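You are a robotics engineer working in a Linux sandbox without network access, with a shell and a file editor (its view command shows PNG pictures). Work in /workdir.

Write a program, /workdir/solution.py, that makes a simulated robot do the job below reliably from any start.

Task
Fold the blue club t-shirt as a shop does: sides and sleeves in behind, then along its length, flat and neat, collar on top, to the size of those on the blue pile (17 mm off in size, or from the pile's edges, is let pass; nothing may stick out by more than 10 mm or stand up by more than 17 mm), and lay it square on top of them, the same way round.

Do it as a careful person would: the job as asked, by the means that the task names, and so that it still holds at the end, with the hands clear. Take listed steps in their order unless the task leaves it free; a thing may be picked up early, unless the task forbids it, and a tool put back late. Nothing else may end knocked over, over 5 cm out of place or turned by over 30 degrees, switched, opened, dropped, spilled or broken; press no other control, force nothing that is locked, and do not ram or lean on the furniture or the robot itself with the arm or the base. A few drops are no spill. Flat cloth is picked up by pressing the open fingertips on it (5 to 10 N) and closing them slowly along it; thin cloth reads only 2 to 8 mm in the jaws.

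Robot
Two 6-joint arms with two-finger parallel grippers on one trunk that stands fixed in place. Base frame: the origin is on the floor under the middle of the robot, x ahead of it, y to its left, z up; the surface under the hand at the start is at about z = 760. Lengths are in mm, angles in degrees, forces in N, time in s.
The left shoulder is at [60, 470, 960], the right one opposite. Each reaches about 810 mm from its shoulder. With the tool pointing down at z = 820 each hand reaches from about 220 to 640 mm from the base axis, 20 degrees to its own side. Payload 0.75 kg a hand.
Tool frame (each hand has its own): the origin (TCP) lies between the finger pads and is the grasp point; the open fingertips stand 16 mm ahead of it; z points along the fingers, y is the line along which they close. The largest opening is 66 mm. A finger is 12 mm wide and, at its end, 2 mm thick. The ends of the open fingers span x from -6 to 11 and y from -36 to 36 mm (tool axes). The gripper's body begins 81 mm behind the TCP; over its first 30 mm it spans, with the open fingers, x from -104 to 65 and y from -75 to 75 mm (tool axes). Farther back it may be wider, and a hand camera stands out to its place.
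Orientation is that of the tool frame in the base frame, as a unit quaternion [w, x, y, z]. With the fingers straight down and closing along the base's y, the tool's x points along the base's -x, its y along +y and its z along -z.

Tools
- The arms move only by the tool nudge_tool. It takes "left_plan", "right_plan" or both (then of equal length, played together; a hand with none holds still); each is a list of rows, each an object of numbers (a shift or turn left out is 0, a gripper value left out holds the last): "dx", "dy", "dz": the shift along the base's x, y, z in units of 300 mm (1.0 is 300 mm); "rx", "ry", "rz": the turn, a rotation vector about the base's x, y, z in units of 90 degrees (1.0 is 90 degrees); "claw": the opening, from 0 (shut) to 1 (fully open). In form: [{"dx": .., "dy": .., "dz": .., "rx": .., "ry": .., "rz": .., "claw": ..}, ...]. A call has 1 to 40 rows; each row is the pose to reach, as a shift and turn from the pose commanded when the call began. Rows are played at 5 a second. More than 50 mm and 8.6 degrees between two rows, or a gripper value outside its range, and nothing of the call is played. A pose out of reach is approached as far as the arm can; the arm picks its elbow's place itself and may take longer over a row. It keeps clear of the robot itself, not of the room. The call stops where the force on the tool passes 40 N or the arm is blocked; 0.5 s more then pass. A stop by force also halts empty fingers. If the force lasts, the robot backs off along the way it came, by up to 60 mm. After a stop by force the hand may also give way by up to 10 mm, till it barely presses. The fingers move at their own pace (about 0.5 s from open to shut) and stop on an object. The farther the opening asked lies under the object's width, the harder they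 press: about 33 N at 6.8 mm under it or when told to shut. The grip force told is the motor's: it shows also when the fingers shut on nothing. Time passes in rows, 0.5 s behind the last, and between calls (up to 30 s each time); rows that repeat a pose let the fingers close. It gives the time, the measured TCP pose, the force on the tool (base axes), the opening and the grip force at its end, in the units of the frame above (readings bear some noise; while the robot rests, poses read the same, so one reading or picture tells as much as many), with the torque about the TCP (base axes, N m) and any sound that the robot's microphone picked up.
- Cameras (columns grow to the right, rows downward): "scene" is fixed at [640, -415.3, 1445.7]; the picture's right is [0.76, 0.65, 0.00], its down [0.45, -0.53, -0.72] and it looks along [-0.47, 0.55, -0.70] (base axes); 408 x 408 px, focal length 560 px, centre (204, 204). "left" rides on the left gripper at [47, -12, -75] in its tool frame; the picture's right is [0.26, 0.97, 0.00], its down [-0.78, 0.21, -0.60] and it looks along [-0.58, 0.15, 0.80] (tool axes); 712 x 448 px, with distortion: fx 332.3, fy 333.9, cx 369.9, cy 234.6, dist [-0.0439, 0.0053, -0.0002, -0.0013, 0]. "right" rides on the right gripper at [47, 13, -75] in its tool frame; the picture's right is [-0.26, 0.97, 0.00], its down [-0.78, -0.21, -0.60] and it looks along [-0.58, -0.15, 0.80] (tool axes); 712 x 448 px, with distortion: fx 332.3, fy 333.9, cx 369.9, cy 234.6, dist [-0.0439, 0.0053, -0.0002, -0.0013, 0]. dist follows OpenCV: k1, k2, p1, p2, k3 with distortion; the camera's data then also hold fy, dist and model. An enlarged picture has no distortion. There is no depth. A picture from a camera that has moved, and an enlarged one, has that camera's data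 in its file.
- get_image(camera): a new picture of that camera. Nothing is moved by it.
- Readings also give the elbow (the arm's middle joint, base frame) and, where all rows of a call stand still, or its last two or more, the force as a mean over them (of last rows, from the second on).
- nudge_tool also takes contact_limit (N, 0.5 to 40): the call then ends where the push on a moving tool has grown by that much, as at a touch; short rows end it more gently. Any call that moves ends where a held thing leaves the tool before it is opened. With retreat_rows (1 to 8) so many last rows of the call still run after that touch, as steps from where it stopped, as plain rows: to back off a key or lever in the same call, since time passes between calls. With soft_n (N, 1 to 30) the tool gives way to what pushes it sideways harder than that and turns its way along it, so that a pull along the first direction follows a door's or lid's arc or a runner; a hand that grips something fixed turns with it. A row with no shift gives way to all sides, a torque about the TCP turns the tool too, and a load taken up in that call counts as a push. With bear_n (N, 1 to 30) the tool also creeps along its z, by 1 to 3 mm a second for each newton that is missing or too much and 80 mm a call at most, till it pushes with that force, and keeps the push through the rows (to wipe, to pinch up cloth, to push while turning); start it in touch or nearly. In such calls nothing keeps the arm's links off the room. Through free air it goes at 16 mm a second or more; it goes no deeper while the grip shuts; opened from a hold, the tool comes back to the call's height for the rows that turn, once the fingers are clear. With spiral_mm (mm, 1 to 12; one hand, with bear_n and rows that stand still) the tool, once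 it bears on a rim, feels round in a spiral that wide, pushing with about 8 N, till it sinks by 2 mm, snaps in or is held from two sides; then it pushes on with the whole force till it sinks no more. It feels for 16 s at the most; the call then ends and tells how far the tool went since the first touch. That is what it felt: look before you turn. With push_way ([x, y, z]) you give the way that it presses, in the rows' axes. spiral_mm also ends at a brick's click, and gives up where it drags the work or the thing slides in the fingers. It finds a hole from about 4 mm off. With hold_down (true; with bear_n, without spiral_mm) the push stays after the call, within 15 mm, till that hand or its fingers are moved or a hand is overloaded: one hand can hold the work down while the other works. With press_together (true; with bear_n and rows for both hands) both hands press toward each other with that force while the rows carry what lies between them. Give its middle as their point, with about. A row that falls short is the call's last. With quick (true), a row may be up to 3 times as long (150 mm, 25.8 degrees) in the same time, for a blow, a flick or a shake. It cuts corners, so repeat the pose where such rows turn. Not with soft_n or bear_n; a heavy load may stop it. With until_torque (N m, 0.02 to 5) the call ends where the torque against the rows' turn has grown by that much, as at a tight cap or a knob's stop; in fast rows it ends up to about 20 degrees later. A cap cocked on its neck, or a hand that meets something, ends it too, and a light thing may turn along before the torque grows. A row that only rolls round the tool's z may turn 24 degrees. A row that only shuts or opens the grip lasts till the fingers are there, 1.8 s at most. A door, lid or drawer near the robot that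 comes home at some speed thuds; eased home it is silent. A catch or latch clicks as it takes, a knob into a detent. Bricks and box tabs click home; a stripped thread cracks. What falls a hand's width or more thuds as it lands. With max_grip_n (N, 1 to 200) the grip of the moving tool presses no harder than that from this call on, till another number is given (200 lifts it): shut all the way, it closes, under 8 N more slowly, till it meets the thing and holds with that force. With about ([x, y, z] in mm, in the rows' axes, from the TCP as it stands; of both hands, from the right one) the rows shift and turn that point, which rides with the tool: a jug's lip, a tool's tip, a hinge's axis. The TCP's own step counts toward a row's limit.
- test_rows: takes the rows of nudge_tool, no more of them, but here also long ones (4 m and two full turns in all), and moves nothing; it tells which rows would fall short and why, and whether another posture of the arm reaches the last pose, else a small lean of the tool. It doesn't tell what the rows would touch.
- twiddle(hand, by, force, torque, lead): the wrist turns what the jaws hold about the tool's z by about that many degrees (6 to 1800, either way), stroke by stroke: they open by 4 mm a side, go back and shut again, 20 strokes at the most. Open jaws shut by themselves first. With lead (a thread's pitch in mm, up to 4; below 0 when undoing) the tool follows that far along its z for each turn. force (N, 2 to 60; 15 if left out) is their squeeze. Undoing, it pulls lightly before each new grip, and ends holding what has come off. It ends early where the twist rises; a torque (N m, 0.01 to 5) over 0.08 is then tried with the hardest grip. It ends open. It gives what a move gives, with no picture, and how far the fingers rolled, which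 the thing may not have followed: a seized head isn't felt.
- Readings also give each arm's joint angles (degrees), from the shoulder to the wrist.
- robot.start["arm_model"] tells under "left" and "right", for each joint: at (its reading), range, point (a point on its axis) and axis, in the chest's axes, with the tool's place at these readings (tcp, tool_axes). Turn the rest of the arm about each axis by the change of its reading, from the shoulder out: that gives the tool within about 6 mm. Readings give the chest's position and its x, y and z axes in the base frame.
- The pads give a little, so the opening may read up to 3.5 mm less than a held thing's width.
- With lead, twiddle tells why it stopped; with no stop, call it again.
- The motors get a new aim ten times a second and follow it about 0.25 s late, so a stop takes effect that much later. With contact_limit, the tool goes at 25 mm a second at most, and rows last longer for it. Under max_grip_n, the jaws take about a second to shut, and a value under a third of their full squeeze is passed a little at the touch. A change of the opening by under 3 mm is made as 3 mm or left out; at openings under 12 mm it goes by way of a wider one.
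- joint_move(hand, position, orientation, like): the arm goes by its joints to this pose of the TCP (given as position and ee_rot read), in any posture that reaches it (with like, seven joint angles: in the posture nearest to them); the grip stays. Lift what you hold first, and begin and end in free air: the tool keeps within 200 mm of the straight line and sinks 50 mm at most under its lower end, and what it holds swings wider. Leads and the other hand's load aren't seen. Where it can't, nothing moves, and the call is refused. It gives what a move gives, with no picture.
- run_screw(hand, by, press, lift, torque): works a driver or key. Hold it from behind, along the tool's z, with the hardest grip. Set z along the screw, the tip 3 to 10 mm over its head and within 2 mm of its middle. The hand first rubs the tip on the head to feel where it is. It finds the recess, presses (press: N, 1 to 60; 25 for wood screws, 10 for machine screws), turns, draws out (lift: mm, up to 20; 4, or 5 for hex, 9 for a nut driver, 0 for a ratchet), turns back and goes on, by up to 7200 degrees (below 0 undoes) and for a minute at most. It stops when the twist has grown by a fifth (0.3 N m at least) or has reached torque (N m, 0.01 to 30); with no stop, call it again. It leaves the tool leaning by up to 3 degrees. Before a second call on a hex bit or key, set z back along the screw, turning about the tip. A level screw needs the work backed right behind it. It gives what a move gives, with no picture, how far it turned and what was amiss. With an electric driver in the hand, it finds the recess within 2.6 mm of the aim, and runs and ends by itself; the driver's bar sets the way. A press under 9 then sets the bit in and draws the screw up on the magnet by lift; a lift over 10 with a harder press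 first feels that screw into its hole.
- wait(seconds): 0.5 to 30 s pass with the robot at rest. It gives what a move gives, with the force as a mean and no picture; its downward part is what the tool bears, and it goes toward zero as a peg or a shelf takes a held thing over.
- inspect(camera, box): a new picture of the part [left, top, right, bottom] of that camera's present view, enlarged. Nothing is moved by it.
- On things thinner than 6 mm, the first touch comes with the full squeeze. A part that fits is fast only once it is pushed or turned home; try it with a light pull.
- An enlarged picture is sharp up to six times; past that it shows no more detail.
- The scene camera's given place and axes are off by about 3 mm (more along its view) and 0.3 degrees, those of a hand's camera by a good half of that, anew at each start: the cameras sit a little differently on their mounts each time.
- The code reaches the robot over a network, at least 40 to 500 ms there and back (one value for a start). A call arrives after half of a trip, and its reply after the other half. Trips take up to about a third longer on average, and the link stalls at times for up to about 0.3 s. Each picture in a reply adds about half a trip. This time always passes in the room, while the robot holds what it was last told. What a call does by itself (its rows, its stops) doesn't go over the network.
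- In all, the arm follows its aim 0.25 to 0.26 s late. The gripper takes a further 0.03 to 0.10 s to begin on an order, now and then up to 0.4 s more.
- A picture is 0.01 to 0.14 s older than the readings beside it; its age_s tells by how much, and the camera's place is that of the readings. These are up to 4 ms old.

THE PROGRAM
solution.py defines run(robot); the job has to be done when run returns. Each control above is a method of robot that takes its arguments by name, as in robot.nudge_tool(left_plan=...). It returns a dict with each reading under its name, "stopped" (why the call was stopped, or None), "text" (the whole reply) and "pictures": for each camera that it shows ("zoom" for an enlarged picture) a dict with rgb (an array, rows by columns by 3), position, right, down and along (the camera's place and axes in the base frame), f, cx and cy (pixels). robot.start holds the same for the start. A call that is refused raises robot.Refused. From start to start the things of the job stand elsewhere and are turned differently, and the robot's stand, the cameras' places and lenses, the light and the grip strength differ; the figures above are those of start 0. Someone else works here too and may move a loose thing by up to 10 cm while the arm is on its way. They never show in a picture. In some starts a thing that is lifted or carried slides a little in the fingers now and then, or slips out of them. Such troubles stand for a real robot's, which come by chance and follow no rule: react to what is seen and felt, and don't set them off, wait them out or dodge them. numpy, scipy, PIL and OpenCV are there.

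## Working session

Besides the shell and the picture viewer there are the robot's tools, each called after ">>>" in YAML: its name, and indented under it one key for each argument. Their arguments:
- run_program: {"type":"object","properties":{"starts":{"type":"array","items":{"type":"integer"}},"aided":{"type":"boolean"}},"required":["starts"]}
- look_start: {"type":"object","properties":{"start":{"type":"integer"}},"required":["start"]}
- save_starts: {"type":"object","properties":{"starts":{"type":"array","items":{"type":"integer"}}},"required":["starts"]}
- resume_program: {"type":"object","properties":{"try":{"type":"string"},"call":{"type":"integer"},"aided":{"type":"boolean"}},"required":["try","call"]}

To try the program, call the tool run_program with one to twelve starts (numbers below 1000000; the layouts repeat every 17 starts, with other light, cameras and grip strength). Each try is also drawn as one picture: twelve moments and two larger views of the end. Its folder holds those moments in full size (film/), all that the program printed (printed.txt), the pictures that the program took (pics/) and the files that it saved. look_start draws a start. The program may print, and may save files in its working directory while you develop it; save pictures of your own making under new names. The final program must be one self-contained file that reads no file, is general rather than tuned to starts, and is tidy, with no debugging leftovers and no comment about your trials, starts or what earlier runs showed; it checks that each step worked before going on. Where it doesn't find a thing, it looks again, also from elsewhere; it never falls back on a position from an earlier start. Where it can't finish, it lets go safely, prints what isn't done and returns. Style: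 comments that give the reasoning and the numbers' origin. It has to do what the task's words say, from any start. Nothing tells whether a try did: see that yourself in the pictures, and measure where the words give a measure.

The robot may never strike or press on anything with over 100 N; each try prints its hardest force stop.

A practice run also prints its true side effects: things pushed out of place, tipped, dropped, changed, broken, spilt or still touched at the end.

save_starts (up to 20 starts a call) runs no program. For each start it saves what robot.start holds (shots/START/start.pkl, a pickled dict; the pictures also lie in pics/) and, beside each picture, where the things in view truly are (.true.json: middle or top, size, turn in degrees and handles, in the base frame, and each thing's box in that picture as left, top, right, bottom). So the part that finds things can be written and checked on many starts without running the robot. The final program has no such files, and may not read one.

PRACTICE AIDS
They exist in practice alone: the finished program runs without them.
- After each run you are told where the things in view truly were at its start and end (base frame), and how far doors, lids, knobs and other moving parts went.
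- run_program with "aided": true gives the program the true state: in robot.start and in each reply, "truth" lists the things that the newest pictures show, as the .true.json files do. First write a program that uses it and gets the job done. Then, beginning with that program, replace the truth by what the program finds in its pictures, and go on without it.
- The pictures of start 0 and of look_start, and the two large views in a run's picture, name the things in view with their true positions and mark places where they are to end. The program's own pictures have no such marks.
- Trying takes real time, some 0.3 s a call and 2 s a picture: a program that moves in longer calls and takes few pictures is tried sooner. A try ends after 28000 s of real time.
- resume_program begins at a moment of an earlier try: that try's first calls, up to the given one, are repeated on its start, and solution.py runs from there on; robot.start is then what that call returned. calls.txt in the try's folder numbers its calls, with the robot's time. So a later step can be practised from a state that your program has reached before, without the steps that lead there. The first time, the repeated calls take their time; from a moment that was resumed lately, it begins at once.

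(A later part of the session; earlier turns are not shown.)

```bash
cd /workdir && cat src/f_fold.py src/g_pile.py
```

```text
# ---------------------------------------------------------------- spreading and folding

HALF_WIDTH = 92.0
PACKET_LENGTH = 226.0
HEM_PINCH, SHOULDER = np.array([12.0, 149.0]), np.array([361.0, 158.0])
DOWN_SLEEVE = unit(SLEEVE_TIP - SHIRT[4])


class Folder(Bench):

    def left_bound(self):
        """The y up to which the shirt and the left hand may go without touching the pile."""
        return min(self.pile(PILE_OUTLINE)[:, 1].min() - 55, 60.0)

    def line_out(self, pick):
        """Lay the shirt in a line to the right, from the first tip that `pick` names and the right hand reaches."""
        def choose():
            return next(filter(None, (self.stances({"right": (spot, bearing(out))}) for spot, out in pick())), None)

        self.take(choose, {"right": 42.0})
        self.lay_line(np.array([self.edge + 150, 15.0]), np.array([self.edge + 170, -505.0]))
        self.survey()

    def open_out(self):
        """Take the line by both ends and lay it toward the robot: a sleeve comes to lie flat on the far side."""
        self.take(lambda: self.stances({hand: (spot, bearing(out)) for hand, (spot, out) in zip(HANDS, self.sight.ends())}), both(36.0))
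        left, right = (self.rig.pose(hand).tip[:2] for hand in HANDS)
        lying, laid = Frame(left, bearing(right - left)), Frame((max(self.edge + 20, 270.0), self.left_bound()), -90)
        hold = Hold(self, lying)
        d = hold.d
        hold.move((lying, d, 0, 70), (laid, d, 365, 370), stay=3)
        hold.move((laid, d, 365, 345), (laid, d, 30, 32), (laid, d, 0, 20), step=30)
        self.let_go(both(30.0))
        self.survey()

    def hem_spot(self, frame, side, radius):
        """Where to pinch the hem's corner on this side; None if it isn't within `radius` of its place."""
        corner = np.array([0, SHIRT_SIDE])
        found = self.sight.corner(frame(corner * (1, side)), unit((-1, side)) @ frame.axes, radius)
        return None if found is None else found + ((HEM_PINCH - corner) * (1, side)) @ frame.axes

    def far_side(self):
        """The lie of a far side that is flat, with its hem on the left, and the poses that take it; else None."""
        lie, side = flat_side(self.sight) or (None, 0)
        if side == 1 and abs(wrap(lie.frame.angle + 90)) < 75:
            frame = lie.frame
            poses = self.stances({"left": (self.hem_spot(frame, 1, 75), frame.angle),
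                                  "right": (frame(SHOULDER + DOWN_SLEEVE * self.gather / 2), frame.angle + bearing(DOWN_SLEEVE) - 90)}, wrap(-90 - frame.angle))
            return poses and (lie, poses)
        return None

    def turn_over(self):
        """Hang the shirt by the hem's corner and the shoulder of its far side and lay it toward the robot.

        If it comes to lie on its face, that side is folded over at once, and True is returned.
        """
        lies = []

        def choose():
            lie, poses = self.far_side() or (None, None)
            lies.append(lie)
            return poses

        openings = {"left": 34.0, "right": self.gather}
        self.take(choose, openings)
        lying, fold = lies[-1].frame, lies[-1].front
        laid = Frame((max(self.edge + 117, 390.0), 5.0) if fold else (max(self.edge + 140, 400.0), min(self.left_bound(), 40.0)), -90)
        hold = Hold(self, lying)
        d = HEM_PINCH[0] + np.array([0, min(SHOULDER[0] - HEM_PINCH[0] + 3, np.ptp(hold.d) + 40)])
        print('DBG side hold', hold.d, hold.n, d)
        middle = Frame((lying((0, SHIRT_SIDE)) + laid((0, 215))) / 2, -90 + wrap(lying.angle + 90) / 2)
        drop = np.array([0, 24])
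        hold.move((lying, hold.d, hold.n - drop, 60), (middle, d, 0, 250 + drop), (laid, d, (215, 270), 405 + drop), stay=3)
        lay = (laid, d, (215, 270), 385 + drop), (laid, d, 185, 288 + drop), (laid, d, -70, 65 + drop)
        if fold:
            hold.move(*lay, (laid, d, (-122, -140), (40, 55)), step=25)
            hold.lower(*((laid, d, n, height) for n, height in (((-92, -92), (42, 62)), ((-66, -45), (32, 50)), ((-50, -14), (20, 34)), ((-46, -22), self.low[0] + np.array([0, 3])))))
            dbg_hang(self, 'over', at(laid((200, 0)), 30), 240)
        else:
            hold.move(*lay, (laid, d, -135 - drop, 20), step=25)
        self.let_go(openings)
        self.survey()
        return fold

    def near_fold(self, frame):
        """How far from the shirt's middle the near fold lies, at the hem and at the sleeve's tip, and how crooked it is."""
        ds = np.arange(20.0, 380, 10)
        widths = np.array([self.sight.reach(frame((d, -HALF_WIDTH)), -frame.axes[1], 45) + HALF_WIDTH for d in ds])
        line = np.polyfit(ds, widths, 1)
        return np.polyval(line, (HEM_PINCH[0], SLEEVE_TIP[0])), np.abs(widths - np.polyval(line, ds)).max()

    def half_folded(self):
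        """The lie of the shirt on its face with a neat near fold; None if it lies otherwise."""
        lie = Lie(self.sight, cut(SHIRT, (0, -70), (0, -1)))
        widths, crooked = self.near_fold(lie.frame)
        print('DBG half', round(lie.misfit, 1), lie.front, lie.frame.origin, round(lie.frame.angle), widths, round(crooked))
        neat = lie.misfit < 3.5 and np.abs(widths - HALF_WIDTH).max() < 20 and crooked < 12
        return lie if neat and not lie.front else None

    def loose_tips(self):
        """The tip that stands off from the line last held, as hanging from that one unrolls the rest; then others."""
        sight = self.sight
        (left, _), (right, _) = sight.ends()
        way = across(unit(left - right))
        off = (sight.points - left) @ way
        return [sight.tip(way * np.sign(off.max() + off.min()))] + self.right_tips()

    def right_tips(self):
        return [self.sight.tip(heading(way), 18) for way in (-90, -135, 180)]

    def sleeve_tips(self):
        """The tip of a sleeve that lies flat, if there is one."""
        lie, side = flat_side(self.sight) or (None, 0)
        return [(lie.frame((SLEEVE_TIP - (3, 14)) * (1, side)), np.array([0, side]) @ lie.frame.axes)] if lie else []

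    def spread(self):
        """Work the heap open till it lies face down with its near side folded in."""
        for round in range(12):
            if _LOG['clock'] > self.patience: break
            try:
                if self.far_side():
                    done = self.turn_over() and self.half_folded()
                    snapshot(self, 'b%d_turn' % round)
                    if done:
                        return
                    continue
                if self.sleeve_tips():
                    self.line_out(lambda: self.sleeve_tips() + self.right_tips())
                else:
                    self.line_out(self.loose_tips if round else self.right_tips)
                    snapshot(self, 'b%d_first' % round, state=False)
                    self.line_out(lambda: self.sight.ends())
                snapshot(self, 'b%d_line' % round, state=False)
                self.open_out()
                snapshot(self, 'b%d_open' % round)
            except Trouble as trouble:
                print('TROUBLE', trouble)
                self.put_down()
                self.survey()
                snapshot(self, 'b%d_trouble' % round, state=False)
        raise Trouble("the shirt could not be spread out")

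    def fold_far(self):
        """Roll the far side over, low, by the hem's corner and the sleeve's tip, till the strip is as wide as the pile."""
        frames = []

        def choose():
            lie = self.half_folded()
            if lie is None:
                raise Trouble("the near fold has come undone")
            frame = lie.frame
            frames.append(frame)
            tip = self.sight.corner(frame(SLEEVE_TIP), unit((0.2, 1)) @ frame.axes, 32)
            return self.stances({"left": (self.hem_spot(frame, 1, 32), frame.angle),
                                 "right": (None if tip is None else tip + (-3, -12) @ frame.axes, frame.angle)})

        self.take(choose, both(34.0))
        frame = frames[-1]
        hold = Hold(self, frame)
        d, fold = hold.d + (-1, 4), 2 * HALF_WIDTH - self.near_fold(frame)[0] + 9
        print('DBG far', 'hold', hold.d, hold.n, 'fold', fold)
        flap = hold.n - fold
        hold.lower(*((frame, d, fold + flap * share, height) for share, height in
                     ((0.9, (20, 30)), (0.45, (34, 65)), (0, (38, 78)), (-0.55, (30, 58)), (-1, self.low[0] + np.array([0, 9])))))
        self.let_go(both(34.0))
        self.survey(10.0)

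    def strip(self):
        """The frame of the shirt with both sides folded in; its collar is on the right."""
        frame = Lie(self.sight, between(HALF_WIDTH, -HALF_WIDTH), whole=True).frame
        frame = frame if abs(wrap(frame.angle + 90)) < 90 else Frame(frame((SHIRT_LENGTH - 10, 0)), frame.angle + 180)
        s = self.sight
        print('DBG strip', frame.origin, round(frame.angle), 'widths', [round(sum(s.reach(frame((d, k * 92)), frame.axes[1] * k, 40) + 92 for k in (1, -1))) for d in (20, 100, 200, 300, 370)],
              'hem', [s.reach(frame((0, n)), -frame.axes[0], 40) for n in (-68, 0, 68)], 'collar', [s.reach(frame((424, n)), frame.axes[0], 50) for n in (-53, 0, 53)])
        return frame

    def fold_hem(self):
        """Lift the hem, draw the strip toward the middle of the table by it, and lay the hem on the shoulders."""
        frames = []

        def choose():
            frame = self.strip()
            frames.append(frame)
            spots = [frame((0, n)) for n in (-68, 68)]
            return self.stances({hand: (spot + frame.axes[0] * (14 - self.sight.reach(spot, -frame.axes[0], 30)), frame.angle + 90)
                                 for hand, spot in zip(HANDS, spots)})

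        self.take(choose, both(self.hem_bite), 1.2)
        lying = frames[-1]
        hold = Hold(self, lying)
        n = hold.n + (-2, 2)
        laid = Frame(lying((-(-195 - lying((SHIRT_LENGTH, 0))[1]), 0)), lying.angle)
        print('DBG hem', 'hold', hold.d, hold.n, 'laid', laid.origin, laid.angle)
        hold.move((lying, hold.d, n, 45), (lying, -25, n, 120), (laid, 80, n, 190), step=22, stay=1)
        dbg_hang(self, 'hemup')
        hold.move(*((laid, d, n, height) for d, height in ((115, 178), (200, 150), (285, 108))), step=22)
        dump_views('hemmid', self.look(HANDS), laid=(laid.origin, laid.angle), edge=self.edge)
        land = SHIRT_LENGTH - self.gap - 14
        hold.lower((laid, land - 25, n, 58), (laid, land, n, self.low[1] + 12), step=22)
        self.let_go(both(self.hem_bite))
        self.survey(18.0)

    def packet(self):
        """The frame of the folded shirt, from the middle of its fold toward the collar, and its length and width."""
        sight = self.sight
        box = mirrored([(-PACKET_LENGTH / 2, HALF_WIDTH), (PACKET_LENGTH / 2 - 10, HALF_WIDTH)])
        frame = Lie(sight, box, whole=True).frame
        frame = Frame(frame.origin, -90 + wrap(2 * (frame.angle + 90)) / 2)

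        def extent(way, offsets):
            return np.array([sight.reach(frame(way * 100 + across(way) * offset), way @ frame.axes, 60) + 100 for offset in offsets])

        far, near = (extent(np.array([0, side]), np.arange(-70, 71, 10)).mean() for side in (1, -1))
        fold, collar = (extent(np.array([end, 0]), np.arange(-60, 61, 10)) for end in (-1, 1))
        print('DBG packet', frame.origin, round(frame.angle), 'width', round(far + near), 'fold', fold, 'collar', collar)
        return Frame(frame((-fold.mean(), (far - near) / 2)), frame.angle), fold.mean() + collar.max(), far + near

# ---------------------------------------------------------------- the pile

SHARPEST = 0.24   # degrees a millimetre: two fingertips steer the pile round a radius of 240 mm


def pushed(poses, face, length, turn):
    """Where piles (rows of x, y, angle) get by an arc; `face` is the push's way from the collar's, in degrees."""
    way = np.radians(poses[..., 2] + face + turn / 2)
    return poses + np.stack(np.broadcast_arrays(length * np.cos(way), length * np.sin(way), turn), -1)


def points_of(poses, points):
    """Points of the pile for each of many poses: an array of poses by points by x and y."""
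    cos, sin = (f(np.radians(poses[:, 2:])) for f in (np.cos, np.sin))
    d, n = np.asarray(points, float).T
    return np.stack([poses[:, :1] + d * cos - n * sin, poses[:, 1:2] + d * sin + n * cos], -1)


def pose_of(frame):
    return np.r_[frame.origin, wrap(frame.angle)]


class Mover(Folder):

    def see_pile(self):
        """Find the pile afresh from straight above it."""
        views = []
        for offset, facing in (((-20, 0), 0), ((10, 30), -60)):
            self.rig.go({"left": Pose(at(self.pile.origin + offset, 330), tool_axes(facing, -10), JAWS)})
            views += self.look(["left"])
        self.pile_views = views
        frame = find_pile(views)
        if frame is None:
            raise Trouble("the pile is not in view")
        self.set_pile(frame)
        print('DBG pile', pose_of(frame), pile_truth())

    def push(self, face, length, turn):
        """Push the pile along an arc with both open fingertips, low on one of its sides."""
        rig, start = self.rig, pose_of(self.pile)
        half = (PILE_WIDTH if face % 180 else PILE_LENGTH) / 2 + 8
        self.set_pile(None)

        def behind(share, gap, height):
            pile = pushed(start, face, length * share, turn * share)
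            tip = at(pile[:2] - heading(pile[2] + face) * (half + gap), height)
            # Pushing toward its own shoulder the hand goes backward, as the wrist can't roll that far.
            facing = pile[2] + face
            backward = abs(wrap(facing - bearing(tip - rig.arms["left"].shoulder))) > 125
            return {"left": Pose(tip, tool_axes(facing + 180 * backward, 0 if backward else 10), JAWS)}

        rig.go(behind(0, 35, 110), behind(0, 35, 16))
        rig.settle({"left": behind(0, 35, 10)["left"].tip}, 3, 1)
        rig.go(*(behind(share, 0, 10) for share in np.linspace(0, 1 + 6 / length, 2 + int(length / 20))), step=11)
        rig.go(behind(1, 25, 14), behind(1, 35, 110))
        end = pushed(start, face, length, turn)
        print('DBG pushed', face, length, turn, end)
        self.set_pile(Frame(end[:2], end[2]))

    def next_push(self, miss, barred):
        """The first of the one or two pushes that leave the least `miss` (mm, for rows of poses)."""
        legs = np.array([(face, length, length * SHARPEST * steer) for face in (0, 90, 180, 270)
                         for length in np.arange(0, 310, 10.0) for steer in np.linspace(-1, 1, 9 if length else 1)])
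        effort = 0.02 * legs[:, 1] + 0.05 * np.abs(legs[:, 2]) + 3 * (legs[:, 1] > 0)
        first = pushed(pose_of(self.pile), *legs.T)
        best = (np.inf, None)
        for i in np.flatnonzero((barred(first) <= 0) & (legs[:, 1] > 0)):
            ends = pushed(first[i], *legs.T)
            best = min(best, (effort[i] + np.min(effort + miss(ends) + np.maximum(barred(ends), 0)), i))
        return legs[best[1]]

    def bring_within_reach(self, left_end):
        shoulder = self.rig.arms["right"].shoulder[:2]
        box = mirrored([(-111, 92), (111, 92)])

        def barred(poses):
            corners = points_of(poses, box)
            return np.maximum(self.edge + 5 - corners[..., 0].min(1), left_end + 15 - corners[..., 1].min(1))

        def miss(poses, spare=14.0):
            return np.maximum(np.linalg.norm(points_of(poses, [(60, -66)])[:, 0] - shoulder, axis=1) - 750 + spare, 0)

        for _ in range(5):
            if miss(pose_of(self.pile)[None], 0.0)[0] <= 0:
                return
            self.push(*self.next_push(miss, barred))
            self.see_pile()
        raise Trouble("the pile could not be brought within reach")

    def stack(self):
        packets = []

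        def choose():
            frame, length, width = self.packet()
            packets.append((frame, length))
            return self.stances({hand: (frame((length - self.stub, side * (width / 2 - 21))), frame.angle + 90)
                                 for hand, side in zip(HANDS, (-1, 1))}, wrap(self.pile.angle + 180 - frame.angle) + 35, 90)

        self.take(choose, both(self.bite), 1.5, -1.0)
        (lying, length), pile = packets[-1], self.pile
        hold = Hold(self, lying)
        n, free = hold.n + (-2, 2), hold.d.mean() - self.bite / 2 + 4
        print('DBG flip hold', hold.d, hold.n, 'length', length, 'free', free)
        # From the fold's place on the pile toward the robot: the packet is laid at negative d, on its other face.
        laid = Frame(pile((-length / 2, 0)), pile.angle + 180)
        middle = Frame((lying.origin + laid.origin) / 2, lying.angle + wrap(laid.angle - lying.angle) / 2)
        hold.move((lying, hold.d - 5, n, 45), (lying, 0.7 * free, n, 0.8 * free), (lying, 0.35 * free, n, free + 20),
                  (lying, 30, n, free + PILE_TOP + 25), step=20, stay=1)
        dbg_hang(self, 'lift')
        hold.move((middle, 20, n, free + PILE_TOP + 25), (laid, 0, n, free + PILE_TOP + 15), step=22, stay=3)
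        dbg_hang(self, 'hang')
        hold.lower(*((laid, -free * ahead, n, PILE_TOP + free * up + 15) for ahead, up in
                     ((0.05, 0.9), (0.4, 0.78), (0.72, 0.5), (0.92, 0.22), (1.0, 0.03))))
        self.let_go(both(self.bite))

    def wipe(self):
        rig, pile = self.rig, self.pile
        rig.go({"right": outlook(OVER_PILE)["right"]})
        for n in (48, -48):
            def over(d, height):
                return {"left": Pose(at(pile((d, n)), PILE_TOP + height), tool_axes(pile.angle, 15), 50.0)}
            rig.go(over(-35, 100), over(-35, 36))
            rig.settle({"left": over(-35, self.brush)["left"].tip}, 2, 1)
            rig.go(over(70, self.brush), over(135, self.brush - 4), step=16)
            rig.go(over(145, 100))

    def bring_home(self, home):
        box = mirrored([(-111, 92), (111, 92)])

        def barred(poses):
            return self.edge + 5 - points_of(poses, box)[..., 0].min(1)

        def miss(poses):
            return np.linalg.norm(poses[:, :2] - home[:2], axis=1) + 1.5 * np.abs(wrap(poses[:, 2] - home[2]))

        for _ in range(3):
            if miss(pose_of(self.pile)[None])[0] <= 30:
                return
            self.push(*self.next_push(miss, barred))
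            self.see_pile()
```

```bash
cd /workdir && cat src/dbg.py xlib.py exp.py st.sh seq.py off.py fake.py t12.py; ls runs | tail -30
```

```text
import pickle, time, os
np.set_printoptions(precision=1, suppress=True, linewidth=160)
_LOG = dict(n=0, t0=time.time(), truth=None, clock=0)
class Spy:
    def __init__(s, robot):
        s._r = robot; s.start = robot.start; s.Refused = robot.Refused; s.calls = 0
        _LOG['truth'] = robot.start.get('truth')
    def __getattr__(s, name):
        fn = getattr(s._r, name)
        def call(**kw):
            t = time.time(); r = fn(**kw); s.calls += 1; _LOG['calls'] = _LOG.get('calls', 0) + 1
            if r.get('truth'): _LOG['truth'] = r['truth'] + [t for t in _LOG['truth'] or [] if t['name'] not in [u['name'] for u in r['truth']]]
            if 'left_position' in r:
                _LOG['clock'] = r['clock']
                hs = [h for h in HANDS if h + '_plan' in kw] or HANDS
                extra = [l for l in r['text'].split('\n') if not l.startswith(('left_', 'right_', 'chest', 'clock', 'left joints', 'right joints'))]
                opts = {k: v for k, v in kw.items() if not k.endswith('_plan')}
                print(f"   #{_LOG['calls']} t={r['clock']} real={time.time()-t:.0f} n={len(kw.get(hs[0]+'_plan', []))} {opts or ''}",
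                      *[f"{h[0]}:{r[h+'_position']} w={r[h+'_grip_width']} F={r[h+'_ft_force']}" for h in hs], ' | '.join(extra)[:260], *([r[h+'_joint angles'] for h in hs] if 'out of reach' in r['text'] else []))
            return r
        return call
def shirt_truth():
    for t in _LOG['truth'] or []:
        if t['name'].startswith('blue'): return t
def save_state(name, obj):
    pickle.dump((obj, _LOG.get('calls', 0)), open(name + '.pkl', 'wb'))
def save_top(name, views, marks=(), height=0.0):
    im, _ = top_view(views, height)
    im = np.ascontiguousarray(im[..., ::-1])
    for k, p in enumerate(marks):
        c = tuple(np.int32(np.round(to_cells(p))))
        cv2.circle(im, c, 3, [(0,255,0),(0,255,255),(255,0,255),(255,255,0),(255,255,255)][k % 5], -1)
    im = np.ascontiguousarray(im[::-1, ::-1])
    for y in range(-700, 700, 100): cv2.putText(im, str(y), (int(999 - (y + 810) / CELL) - 12, 515), 0, 0.35, (255, 255, 255), 1)
    for x in range(200, 900, 100): cv2.putText(im, str(x), (200, int(519 - (x - 150) / CELL) + 4), 0, 0.35, (255, 255, 255), 1)
    cv2.imwrite(name + '.png', im[40:, 195:930])

def dump_rig(rig, name='state', **extra):
    d = dict(sum=rig.map.sum, weight=rig.map.weight, model=_LOG['model'], calls=_LOG.get('calls', 0), extra=extra,
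             arms={h: dict(a.__dict__, aim=a.aim.__dict__) for h, a in rig.arms.items()})
    pickle.dump(d, open(name + '.pkl', 'wb')); print('state', name, 'after call', d['calls'])
def new_rig(robot, path=None):
    robot = Spy(robot)
    if path is None:
        _LOG['model'] = {k: robot.start[k] for k in ('arm_model', 'chest position')}
        return Rig(robot)
    d = pickle.load(open(path, 'rb'))
    _LOG['model'] = d['model']; _LOG['calls'] = d['calls']
    st = dict(robot.start)
    if 'left_position' not in st: st = dict(robot.wait(seconds=0.5))
    st.update(d['model']); robot.start = st
    rig = Rig(robot)
    rig.map = TableMap.__new__(TableMap); rig.map.sum, rig.map.weight = d['sum'], d['weight']
    for h, a in d['arms'].items():
        if isinstance(a, dict): rig.arms[h].__dict__.update(a); rig.arms[h].aim = Pose(**a['aim'])
        else: rig.arms[h].sightings, rig.arms[h].moves, rig.arms[h].aim = a[0], a[1], Pose(*a[2])
    rig.extra = d['extra']
    return rig
def dump_views(name, views, **extra):
    pickle.dump(([v.__dict__ for v in views], _LOG['truth'], extra), open(name + '.views', 'wb'))
def start_no():
    import re
    m = re.search(r'start(\d+)', os.getcwd()); return int(m.group(1)) if m else -1
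import builtins
_F = open('log.txt', 'a', buffering=1) if os.path.basename(os.getcwd()) != 'workdir' else None
def print(*a, **k): builtins.print(*a, **k, file=_F)
def pile_truth():
    T=sorted([t for t in _LOG['truth'] or [] if t['name'].startswith('folded')],key=lambda t:-t['centre'][2])
    return [(np.array(t['centre'][:2]),t['yaw']+90,t['tilt'],t['centre'][2]) for t in T]
def snapshot(b,name,marks=(),lines=(),state=True):
    """top picture + views + resumable state"""
    s=b.sight; t=shirt_truth()
    tm=(t['own_corners']+[t['neck']]) if t else []
    if t: print(name,'truth',np.array(tm).tolist(),'top',t['top_z'],'open',t['lies_open'])
    im,_=top_view(s.views,6); im=np.ascontiguousarray(im[...,::-1])
    for c in cv2.findContours(s.cloth.astype(np.uint8),cv2.RETR_EXTERNAL,cv2.CHAIN_APPROX_SIMPLE)[0]: cv2.polylines(im,[c],True,(0,255,255),1)
    for l in lines: cv2.polylines(im,[np.int32(np.round(to_cells(np.array(l))))],True,(255,0,255),1)
    for k,p in enumerate(tm): cv2.circle(im,tuple(np.int32(np.round(to_cells(np.array(p))))),3,[(0,255,0),(0,255,255),(255,0,255),(255,255,0),(255,255,255)][k%5],-1)
    for p in marks: cv2.drawMarker(im,tuple(np.int32(np.round(to_cells(np.array(p))))),(0,0,255),cv2.MARKER_CROSS,9,2)
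    r0=int((b.edge-70-150)/CELL); im=np.ascontiguousarray(im[r0:r0+400,110:760][::-1,::-1])
    cv2.putText(im,f"{start_no()} {name} e={b.edge:.0f} t={_LOG['clock']:.0f}",(4,392),0,0.6,(0,255,255),1)
    cv2.imwrite(name+'.png',im)
    dump_views(name,s.views,edge=b.edge,pile=(b.pile.origin,b.pile.angle))
    if state:
        rig=b.rig
        d=dict(sum=rig.map.sum,weight=rig.map.weight,model=_LOG['model'],calls=_LOG.get('calls',0),edge=b.edge,pile=(b.pile.origin,b.pile.angle),views=[v.__dict__ for v in s.views],truth=_LOG['truth'],
               arms={h:dict(a.__dict__,aim=a.aim.__dict__,pile=None) for h,a in rig.arms.items()})
        pickle.dump(d,open(name+'.pkl','wb')); print('state',name,'after call',d['calls'])
def new_bench(robot,path=None,cls=None):
    robot=Spy(robot); cls=cls or Bench
    if path is None:
        _LOG['model']={k:robot.start[k] for k in ('arm_model','chest position')}
        return cls(robot)
    d=pickle.load(open(path,'rb')); _LOG['model']=d['model']; _LOG['calls']=d['calls']; _LOG['truth']=d['truth']
    st=dict(robot.start)
    if 'left_position' not in st: st=dict(robot.wait(seconds=0.5))
    st.update(d['model']); robot.start=st
    b=cls.__new__(cls); b.rig=rig=Rig(robot); b.edge=d['edge']
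    rig.map=TableMap.__new__(TableMap); rig.map.sum,rig.map.weight=d['sum'],d['weight']
    for h,a in d['arms'].items(): rig.arms[h].__dict__.update(a); rig.arms[h].aim=Pose(**a['aim'])
    b.set_pile(Frame(*d['pile'])); V=[]
    for x in d['views']: v=View.__new__(View); v.__dict__.update(x); V.append(v)
    b.sight=Sight(V,b.pile)
    return b
def zoom(b,name,p,half=230):
    v=View(b.rig.robot.start['pictures']['scene'],'scene') if 'scene' in b.rig.robot.start.get('pictures',{}) else View(b.rig.robot.get_image(camera='scene')['pictures']['scene'],'scene')
    c=v.project(np.array(p,float)); r=half*560/norm(np.array(p)-v.place)
    c=np.clip(c,r,408-r) if r<204 else np.array([204,204]); r=min(r,204)
    im=b.rig.robot.inspect(camera='scene',box=[int(c[0]-r),int(c[1]-r),int(c[0]+r),int(c[1]+r)])['pictures']['zoom']['rgb']
    im=np.ascontiguousarray(np.asarray(im)[...,::-1]); cv2.putText(im,f"{start_no()} {name}",(4,im.shape[0]-8),0,0.8,(0,255,255),2); cv2.imwrite('z_'+name+'.png',im)
def dbg_hang(b,name,p=None,half=170):
    if p is None: p=np.mean([b.rig.pose(h).tip for h in HANDS],0); p[2]=(p[2]+TABLE_Z+20)/2
    zoom(b,name,p,half)
    t=shirt_truth()
    if t: print(name,'own',np.array(t['own_corners']+[t['neck']]).astype(int).tolist(),'top',t['top_z'],'w',[b.rig.arms[h].opening for h in HANDS])
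def pile_shot(b,name,side=True):
    b.rig.go({'right':outlook(OVER_PILE)['right']})
    V=[]
    for off,f in (((-60,0),0),((0,60),-70)):
        b.rig.go({'left':Pose(at(b.pile.origin+off,300),tool_axes(f,-10),JAWS)}); V+=b.look(['left'])
    if side:
        b.rig.go({'left':Pose(at(b.pile((0,200)),110),tool_axes(b.pile.angle-90,25),JAWS)}); V+=b.look(['left'])
        b.rig.go({'left':b.rig.pose('left').shifted(UP*80)})
    dump_views(name,V,edge=b.edge,pile=(b.pile.origin,b.pile.angle))
    t=shirt_truth(); p,a,_,_=pile_truth()[0]; F=Frame(p,a)
    print(name,'pile',pile_truth(),'seen',pose_of(b.pile)); print(name,'corners',F.local(np.array(t['corners'])).round().tolist(),'neck',F.local(np.array(t['neck'])),'top',t['top_z'])
    im,_=top_view(V[:2],65); im=np.ascontiguousarray(im[...,::-1])
    M=np.float32([to_cells(F((150,150))),to_cells(F((150,-150))),to_cells(F((-150,150)))])
    im=cv2.warpAffine(im,cv2.getAffineTransform(M,np.float32([(0,0),(450,0),(0,450)])),(450,450),flags=cv2.INTER_CUBIC)
    cv2.rectangle(im,(int(1.5*(150-94.5)),int(1.5*(150-114.5))),(int(1.5*(150+94.5)),int(1.5*(150+114.5))),(0,255,255),1)
    cv2.putText(im,f"{start_no()} {name} top={t['top_z']-802:.0f}",(4,442),0,0.6,(0,255,255),2); cv2.imwrite(name+'.png',im)
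    if side: cv2.imwrite(name+'_side.png',V[2].rgb[...,::-1])
RESUME={1:'/workdir/runs/025_start1/strip.pkl'}
def run(robot):
    k=start_no(); resumed=robot.start.get('clock',0)>5 or 'clock' not in robot.start
    b=new_bench(robot,RESUME[k] if resumed else None,Mover)
    b.low=(10,10); b.hem_bite=36; b.patience=300; b.brush=24
    b.gap,b.stub,b.bite=((45,52,46),(25,34,44),(25,32,38))[[0,1,2,3,5,7,8,9,12,13,15,16].index(k)%3]
    b.gather=(64,52,64,42)[[0,1,2,3,5,7,8,9,12,13,15,16].index(k)%4]
    print('variant',b.gather,b.gap,b.stub,b.bite)
    try:
        if not resumed:
            b.spread()
            dbg_hang(b,'near',at((470,-180),10),240)
            b.fold_far(); snapshot(b,'strip'); dbg_hang(b,'strip',at((430,-180),10),240)
        b.fold_hem(); snapshot(b,'packet'); dbg_hang(b,'packet',at((430,-80),20))
        b.packet()
        b.see_pile(); home=pose_of(b.pile); b.bring_within_reach(b.sight.points[:,1].max()); b.survey(18.0); snapshot(b,'ready')
        b.stack(); pile_shot(b,'stacked')
        b.wipe(); pile_shot(b,'wiped')
    except Trouble as e:
        print('TROUBLE',e); b.put_down(); b.survey(); snapshot(b,'trouble')
#!/bin/bash
cd /workdir; date; for d in $(ls -d runs/$1_start* | sort -V); do echo "${d#runs/}: $(grep -h '^variant\|^[a-z0-9_]* truth\|TROUBLE\|^[a-z]* corners' $d/log.txt | sed 's/ truth.*//; s/ corners.*//' | cut -c1-90 | tr '\n' ' ')"; done
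import sys,glob,os,cv2,numpy as np,re
run=sys.argv[1]; ks=sys.argv[3:]; h=int(sys.argv[2]); rows=[]
for k in ks:
    fs=sorted([f for f in glob.glob(f'runs/{run}_start{k}/*.png') if os.path.exists(f[:-4]+'.views') and 'stacked' not in f and 'wiped' not in f],key=os.path.getmtime)
    names=[l.split()[0] for l in open(f'runs/{run}_start{k}/log.txt') if re.match(r'\S+ truth',l)]
    fs=[f'runs/{run}_start{k}/{n}.png' for n in names if n!='a_heap'] or fs
    ims=[]
    for f in fs:
        i=cv2.imread(f)[40:,90:620]; i=cv2.resize(i,(int(i.shape[1]*h/i.shape[0]),h),interpolation=cv2.INTER_AREA)
        cv2.putText(i,f'{k} '+os.path.basename(f)[:-4],(3,13),0,0.5,(0,255,255),2); ims.append(i)
    if ims: rows.append(np.hstack(ims))
w=max(r.shape[1] for r in rows)
cv2.imwrite('v/m.png',np.vstack([np.pad(r,((0,0),(0,w-r.shape[1]),(0,0))) for r in rows]))
# offline helpers
import pickle,sys,glob,time,os
exec(''.join(open(f).read() for f in sorted(glob.glob('src/[a-z]_*.py'))))
from mont import mont
np.set_printoptions(precision=1,suppress=True,linewidth=170)
def load(path):
    vs,truth,extra=pickle.load(open(path,'rb')); out=[]
    for d in vs: v=View.__new__(View); v.__dict__.update(d); out.append(v)
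    return out,truth,extra
def firsts():
    d={}
    for f in sorted(glob.glob('runs/02[01]_start*/first.views')): d[int(f.split('start')[1].split('/')[0])]=f
    return dict(sorted(d.items()))
def show(im,box=(200,800,-600,650),marks=(),lines=(),label=''):
    im=np.ascontiguousarray(im[...,::-1]) if im.ndim==3 else cv2.cvtColor(np.uint8(im*255 if im.dtype!=np.uint8 else im),cv2.COLOR_GRAY2BGR)
    cols=[(0,255,0),(0,255,255),(255,0,255),(255,255,0),(255,255,255)]
    for k,l in enumerate(lines): cv2.polylines(im,[np.int32(np.round(to_cells(np.array(l))))],True,cols[(k+1)%5],1)
    for k,p in enumerate(marks): cv2.circle(im,tuple(np.int32(np.round(to_cells(p)))),3,cols[k%5],-1)
    (c0,r0),(c1,r1)=np.int32(to_cells(np.array([[box[0],box[2]],[box[1],box[3]]])))
    im=np.ascontiguousarray(im[r0:r1,c0:c1][::-1,::-1]); cv2.putText(im,label,(4,14),0,0.5,(0,255,255),1); return im
class Plot:
    """points are (d, n): d up, n to the right"""
    def __init__(s,d=(-30,450),n=(-270,270),k=2):
        s.d,s.n,s.k=d,n,k; s.im=np.full((int((d[1]-d[0])*k),int((n[1]-n[0])*k),3),255,np.uint8); s.c=0
        for v in range(-600,601,20):
            cv2.line(s.im,s.p((v,n[0])),s.p((v,n[1])),(225,225,225) if v%100 else (160,160,160)); cv2.line(s.im,s.p((d[0],v)),s.p((d[1],v)),(225,225,225) if v%100 else (160,160,160))
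            if v%100==0: cv2.putText(s.im,str(v),s.p((v,n[0])),0,0.4,(0,0,0)); cv2.putText(s.im,str(v),s.p((d[0]+2,v)),0,0.4,(0,0,0))
    def p(s,q): return (int((q[1]-s.n[0])*s.k),int((s.d[1]-q[0])*s.k))
    def line(s,P,col=None,w=1):
        if col is None: s.c+=1; col=[(255,0,0),(0,160,0),(0,0,255),(200,0,200),(0,160,200),(200,160,0),(90,90,90)][s.c%7]
        cv2.polylines(s.im,[np.int32([s.p(q) for q in P])],True,col,w,cv2.LINE_AA)
    def dots(s,P,col=(120,120,120)):
        for q in P: cv2.circle(s.im,s.p(q),1,col,-1)
def rim(mask): return from_cells(max(cv2.findContours(mask.astype(np.uint8),cv2.RETR_EXTERNAL,cv2.CHAIN_APPROX_NONE)[0],key=len)[:,0])
def corners(T):
    t=[t for t in T if t['name'].startswith('blue')][0]; return np.array(t['own_corners']+[t['neck']])[:,:2]
# offline: a perfect robot, to check paths
exec(open('off.py').read())
exec(open('src/dbg.py').read().split('import builtins')[0]); exec(open('xlib.py').read())
class Fake:
    Refused=Exception
        d=pickle.load(open(path,'rb')); s.st={'clock':0,'text':'','stopped':None}
        for h in HANDS:
            a=d['arms'][h]; s.put(h,a['tcp'],a['axes'],66)
        s.start=dict(s.st); s.rows=0
    def put(s,h,p,ax,w):
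        x,y,z,q=Rotation.from_matrix(ax).as_quat(); s.st.update({h+'_position':np.round(p,1).tolist(),h+'_ee_rot':[q,x,y,z],h+'_grip_width':w,h+'_joint angles':[0]*7,h+'_ft_force':0})
    def nudge_tool(s,**k):
        worst={}; T={}
        for h in HANDS:
            if h+'_plan' in k:
                a=B.rig.arms[h]; T[h]=[]
                for r in k[h+'_plan']:
                    p=a.aim.tip+300*np.array([r['dx'],r['dy'],r['dz']]); ax=rot(np.array([r['rx'],r['ry'],r['rz']])*np.pi/2)@a.aim.axes
                    T[h].append((p+ax@TIP,ax)); worst[h]=min(worst.get(h,99),round(float(a.spare(p+ax@TIP,ax[None])[0]),1))
                w=r.get('claw'); s.put(h,p,ax,s.st[h+'_grip_width'] if w is None else max(w*66,3))
        g=min(gaps(l[0],l[1][None],r[0],r[1][None])[0,0] for l,r in zip(T['left'],T['right'])) if len(T)==2 else 999
        n=len(next(iter(T.values()))); s.st['clock']+=0.2*n+0.7
        s.st['text']='spare %s gap %d '%(worst,g)+' '.join('%s f%d l%d'%(h[0],Pose(*T[h][-1]).facing(),np.degrees(np.arccos(min(1,-T[h][-1][1][2,2])))) for h in T)
        return dict(s.st)
def fake(path):
    global B,PLAY,dbg_hang,snapshot,dump_views
    PLAY=PLAY*0; dump_views=dbg_hang=snapshot=lambda *a,**k:None
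    B=b=new_bench(Fake(path),path,Mover)
    for a in b.rig.arms.values(): a.sightings=[]; a.offset=a.rest=np.zeros(6); a.strain=np.zeros(3); a.aim=Pose(a.tcp,a.axes)
    b.rig.look=lambda h:None; Sight.agrees=lambda *a:True
    b.survey=lambda *a:b.rig.go(outlook(OVER_SHIRT,max(0.0,b.edge-240)))
    b.low=(10,10); b.hem_bite=36; b.stub=34; b.bite=44; b.gap=25; b.gather=60; b.brush=24; b.look=lambda h:[]
    return b
exec(open('fake.py').read())
b=fake('runs/029_start16/b1_open.pkl'); t=time.time()
b.turn_over(); print('cpu',time.time()-t)
b.edge=342; b.turn_over()
b.sight.ends=lambda:((np.array([490,20.]),np.array([0,1.])),(np.array([500,-470.]),np.array([0,-1.])))
b.open_out(); b.line_out(b.sight.ends)
b=fake('runs/029_start16/b0_open.pkl'); print(b.sleeve_tips(), corners(_LOG['truth']))
026_start5
027_start0
027_start1
027_start2
027_start3
028_start1
029_start0
029_start1
029_start12
029_start13
029_start15
029_start16
029_start2
029_start3
029_start5
029_start7
029_start8
029_start9
030_start0
030_start1
030_start12
030_start13
030_start15
030_start16
030_start2
030_start3
030_start5
030_start7
030_start8
030_start9
```

```bash
cd /workdir && ./st.sh 030; ls runs/030_start13 runs/030_start12; cat mont.py; python3 mont.py 4 380 runs/030_start13/{strip,packet,ready,z_hemup,z_packet,z_lift,z_hang,stacked,stacked_side,wiped}.png
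```

```text
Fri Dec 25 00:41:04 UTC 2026
030_start0: variant 64 45 52 46 b0_first b0_line b0_open b1_turn b2_first b2_line b2_open b3_line b3_open TROUBLE the shirt could not be spread out trouble 
030_start1: variant 52 25 34 44 b0_first b0_line b0_open b1_first b1_line b1_open b2_first b2_line b2_open TROUBLE the shirt could not be spread out trouble 
030_start2: variant 64 25 32 38 b0_first b0_line b0_open b1_turn strip packet TROUBLE a move has failed: the left arm fell short 
030_start3: variant 42 45 52 46 b0_first b0_line b0_open b1_turn strip packet TROUBLE the pile is not in view trouble 
030_start5: variant 64 25 34 44 b0_first b0_line b0_open b1_turn b2_turn b3_turn strip packet TROUBLE the pile is not in view trouble 
030_start7: variant 52 25 32 38 b0_first b0_line b0_open b1_first b1_line b1_open b2_first b2_line b2_open TROUBLE the shirt could not be spread out trouble 
030_start8: variant 64 45 52 46 b0_first b0_line b0_open b1_first b1_line b1_open b2_first b2_line b2_open TROUBLE the shirt could not be spread out trouble 
030_start9: variant 42 25 34 44 b0_first b0_line b0_open b1_first b1_line b1_open b2_line b2_open b3_turn TROUBLE the shirt could not be spread out trouble 
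030_start12: variant 64 25 32 38 b0_first b0_line b0_open b1_turn strip packet ready stacked wiped 
030_start13: variant 52 45 52 46 b0_first b0_line b0_open b1_turn strip packet ready stacked wiped 
030_start15: variant 64 25 34 44 b0_first b0_line b0_open b1_first b1_line b1_open b2_turn b3_turn TROUBLE the shirt could not be spread out trouble 
030_start16: variant 42 25 32 38 b0_first b0_line b0_open b1_first b1_line b1_open b2_turn strip packet TROUBLE the pile is not in view 
runs/030_start12:
b0_first.png
b0_first.views
b0_line.png
b0_line.views
b0_open.pkl
b0_open.png
b0_open.views
b1_turn.pkl
b1_turn.png
b1_turn.views
calls.txt
film
film.png
hemmid.views
log.txt
packet.pkl
packet.png
packet.views
pics
printed.txt
ready.pkl
ready.png
ready.views
solution.py
stacked.png
stacked.views
stacked_side.png
strip.pkl
strip.png
strip.views
wiped.png
wiped.views
wiped_side.png
z_hang.png
z_hemup.png
z_lift.png
z_near.png
z_over.png
z_packet.png
z_strip.png

runs/030_start13:
b0_first.png
b0_first.views
b0_line.png
b0_line.views
b0_open.pkl
b0_open.png
b0_open.views
b1_turn.pkl
b1_turn.png
b1_turn.views
calls.txt
film
film.png
hemmid.views
log.txt
packet.pkl
packet.png
packet.views
pics
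printed.txt
ready.pkl
ready.png
ready.views
solution.py
stacked.png
stacked.views
stacked_side.png
strip.pkl
strip.png
strip.views
wiped.png
wiped.views
wiped_side.png
z_hang.png
z_hemup.png
z_lift.png
z_near.png
z_over.png
z_packet.png
z_strip.png
import sys,cv2,numpy as np,os
def mont(files,out,cols=2,h=448):
    ims=[]
    for f in files:
        i=cv2.imread(f) if isinstance(f,str) else f
        i=cv2.resize(i,(int(i.shape[1]*h/i.shape[0]),h),interpolation=cv2.INTER_AREA if i.shape[0]>h else cv2.INTER_LINEAR)
        if isinstance(f,str): cv2.putText(i,os.path.basename(f)[:-4],(4,16),0,0.5,(0,255,255),1)
        ims.append(i)
    w=max(i.shape[1] for i in ims)
    ims=[np.pad(i,((0,0),(0,w-i.shape[1]),(0,0))) for i in ims]
    while len(ims)%cols: ims.append(ims[0]*0)
    cv2.imwrite(out,np.vstack([np.hstack(ims[k:k+cols]) for k in range(0,len(ims),cols)]))
if __name__=='__main__':
    mont(sys.argv[3:],'v/m.png',int(sys.argv[1]),int(sys.argv[2]))
```

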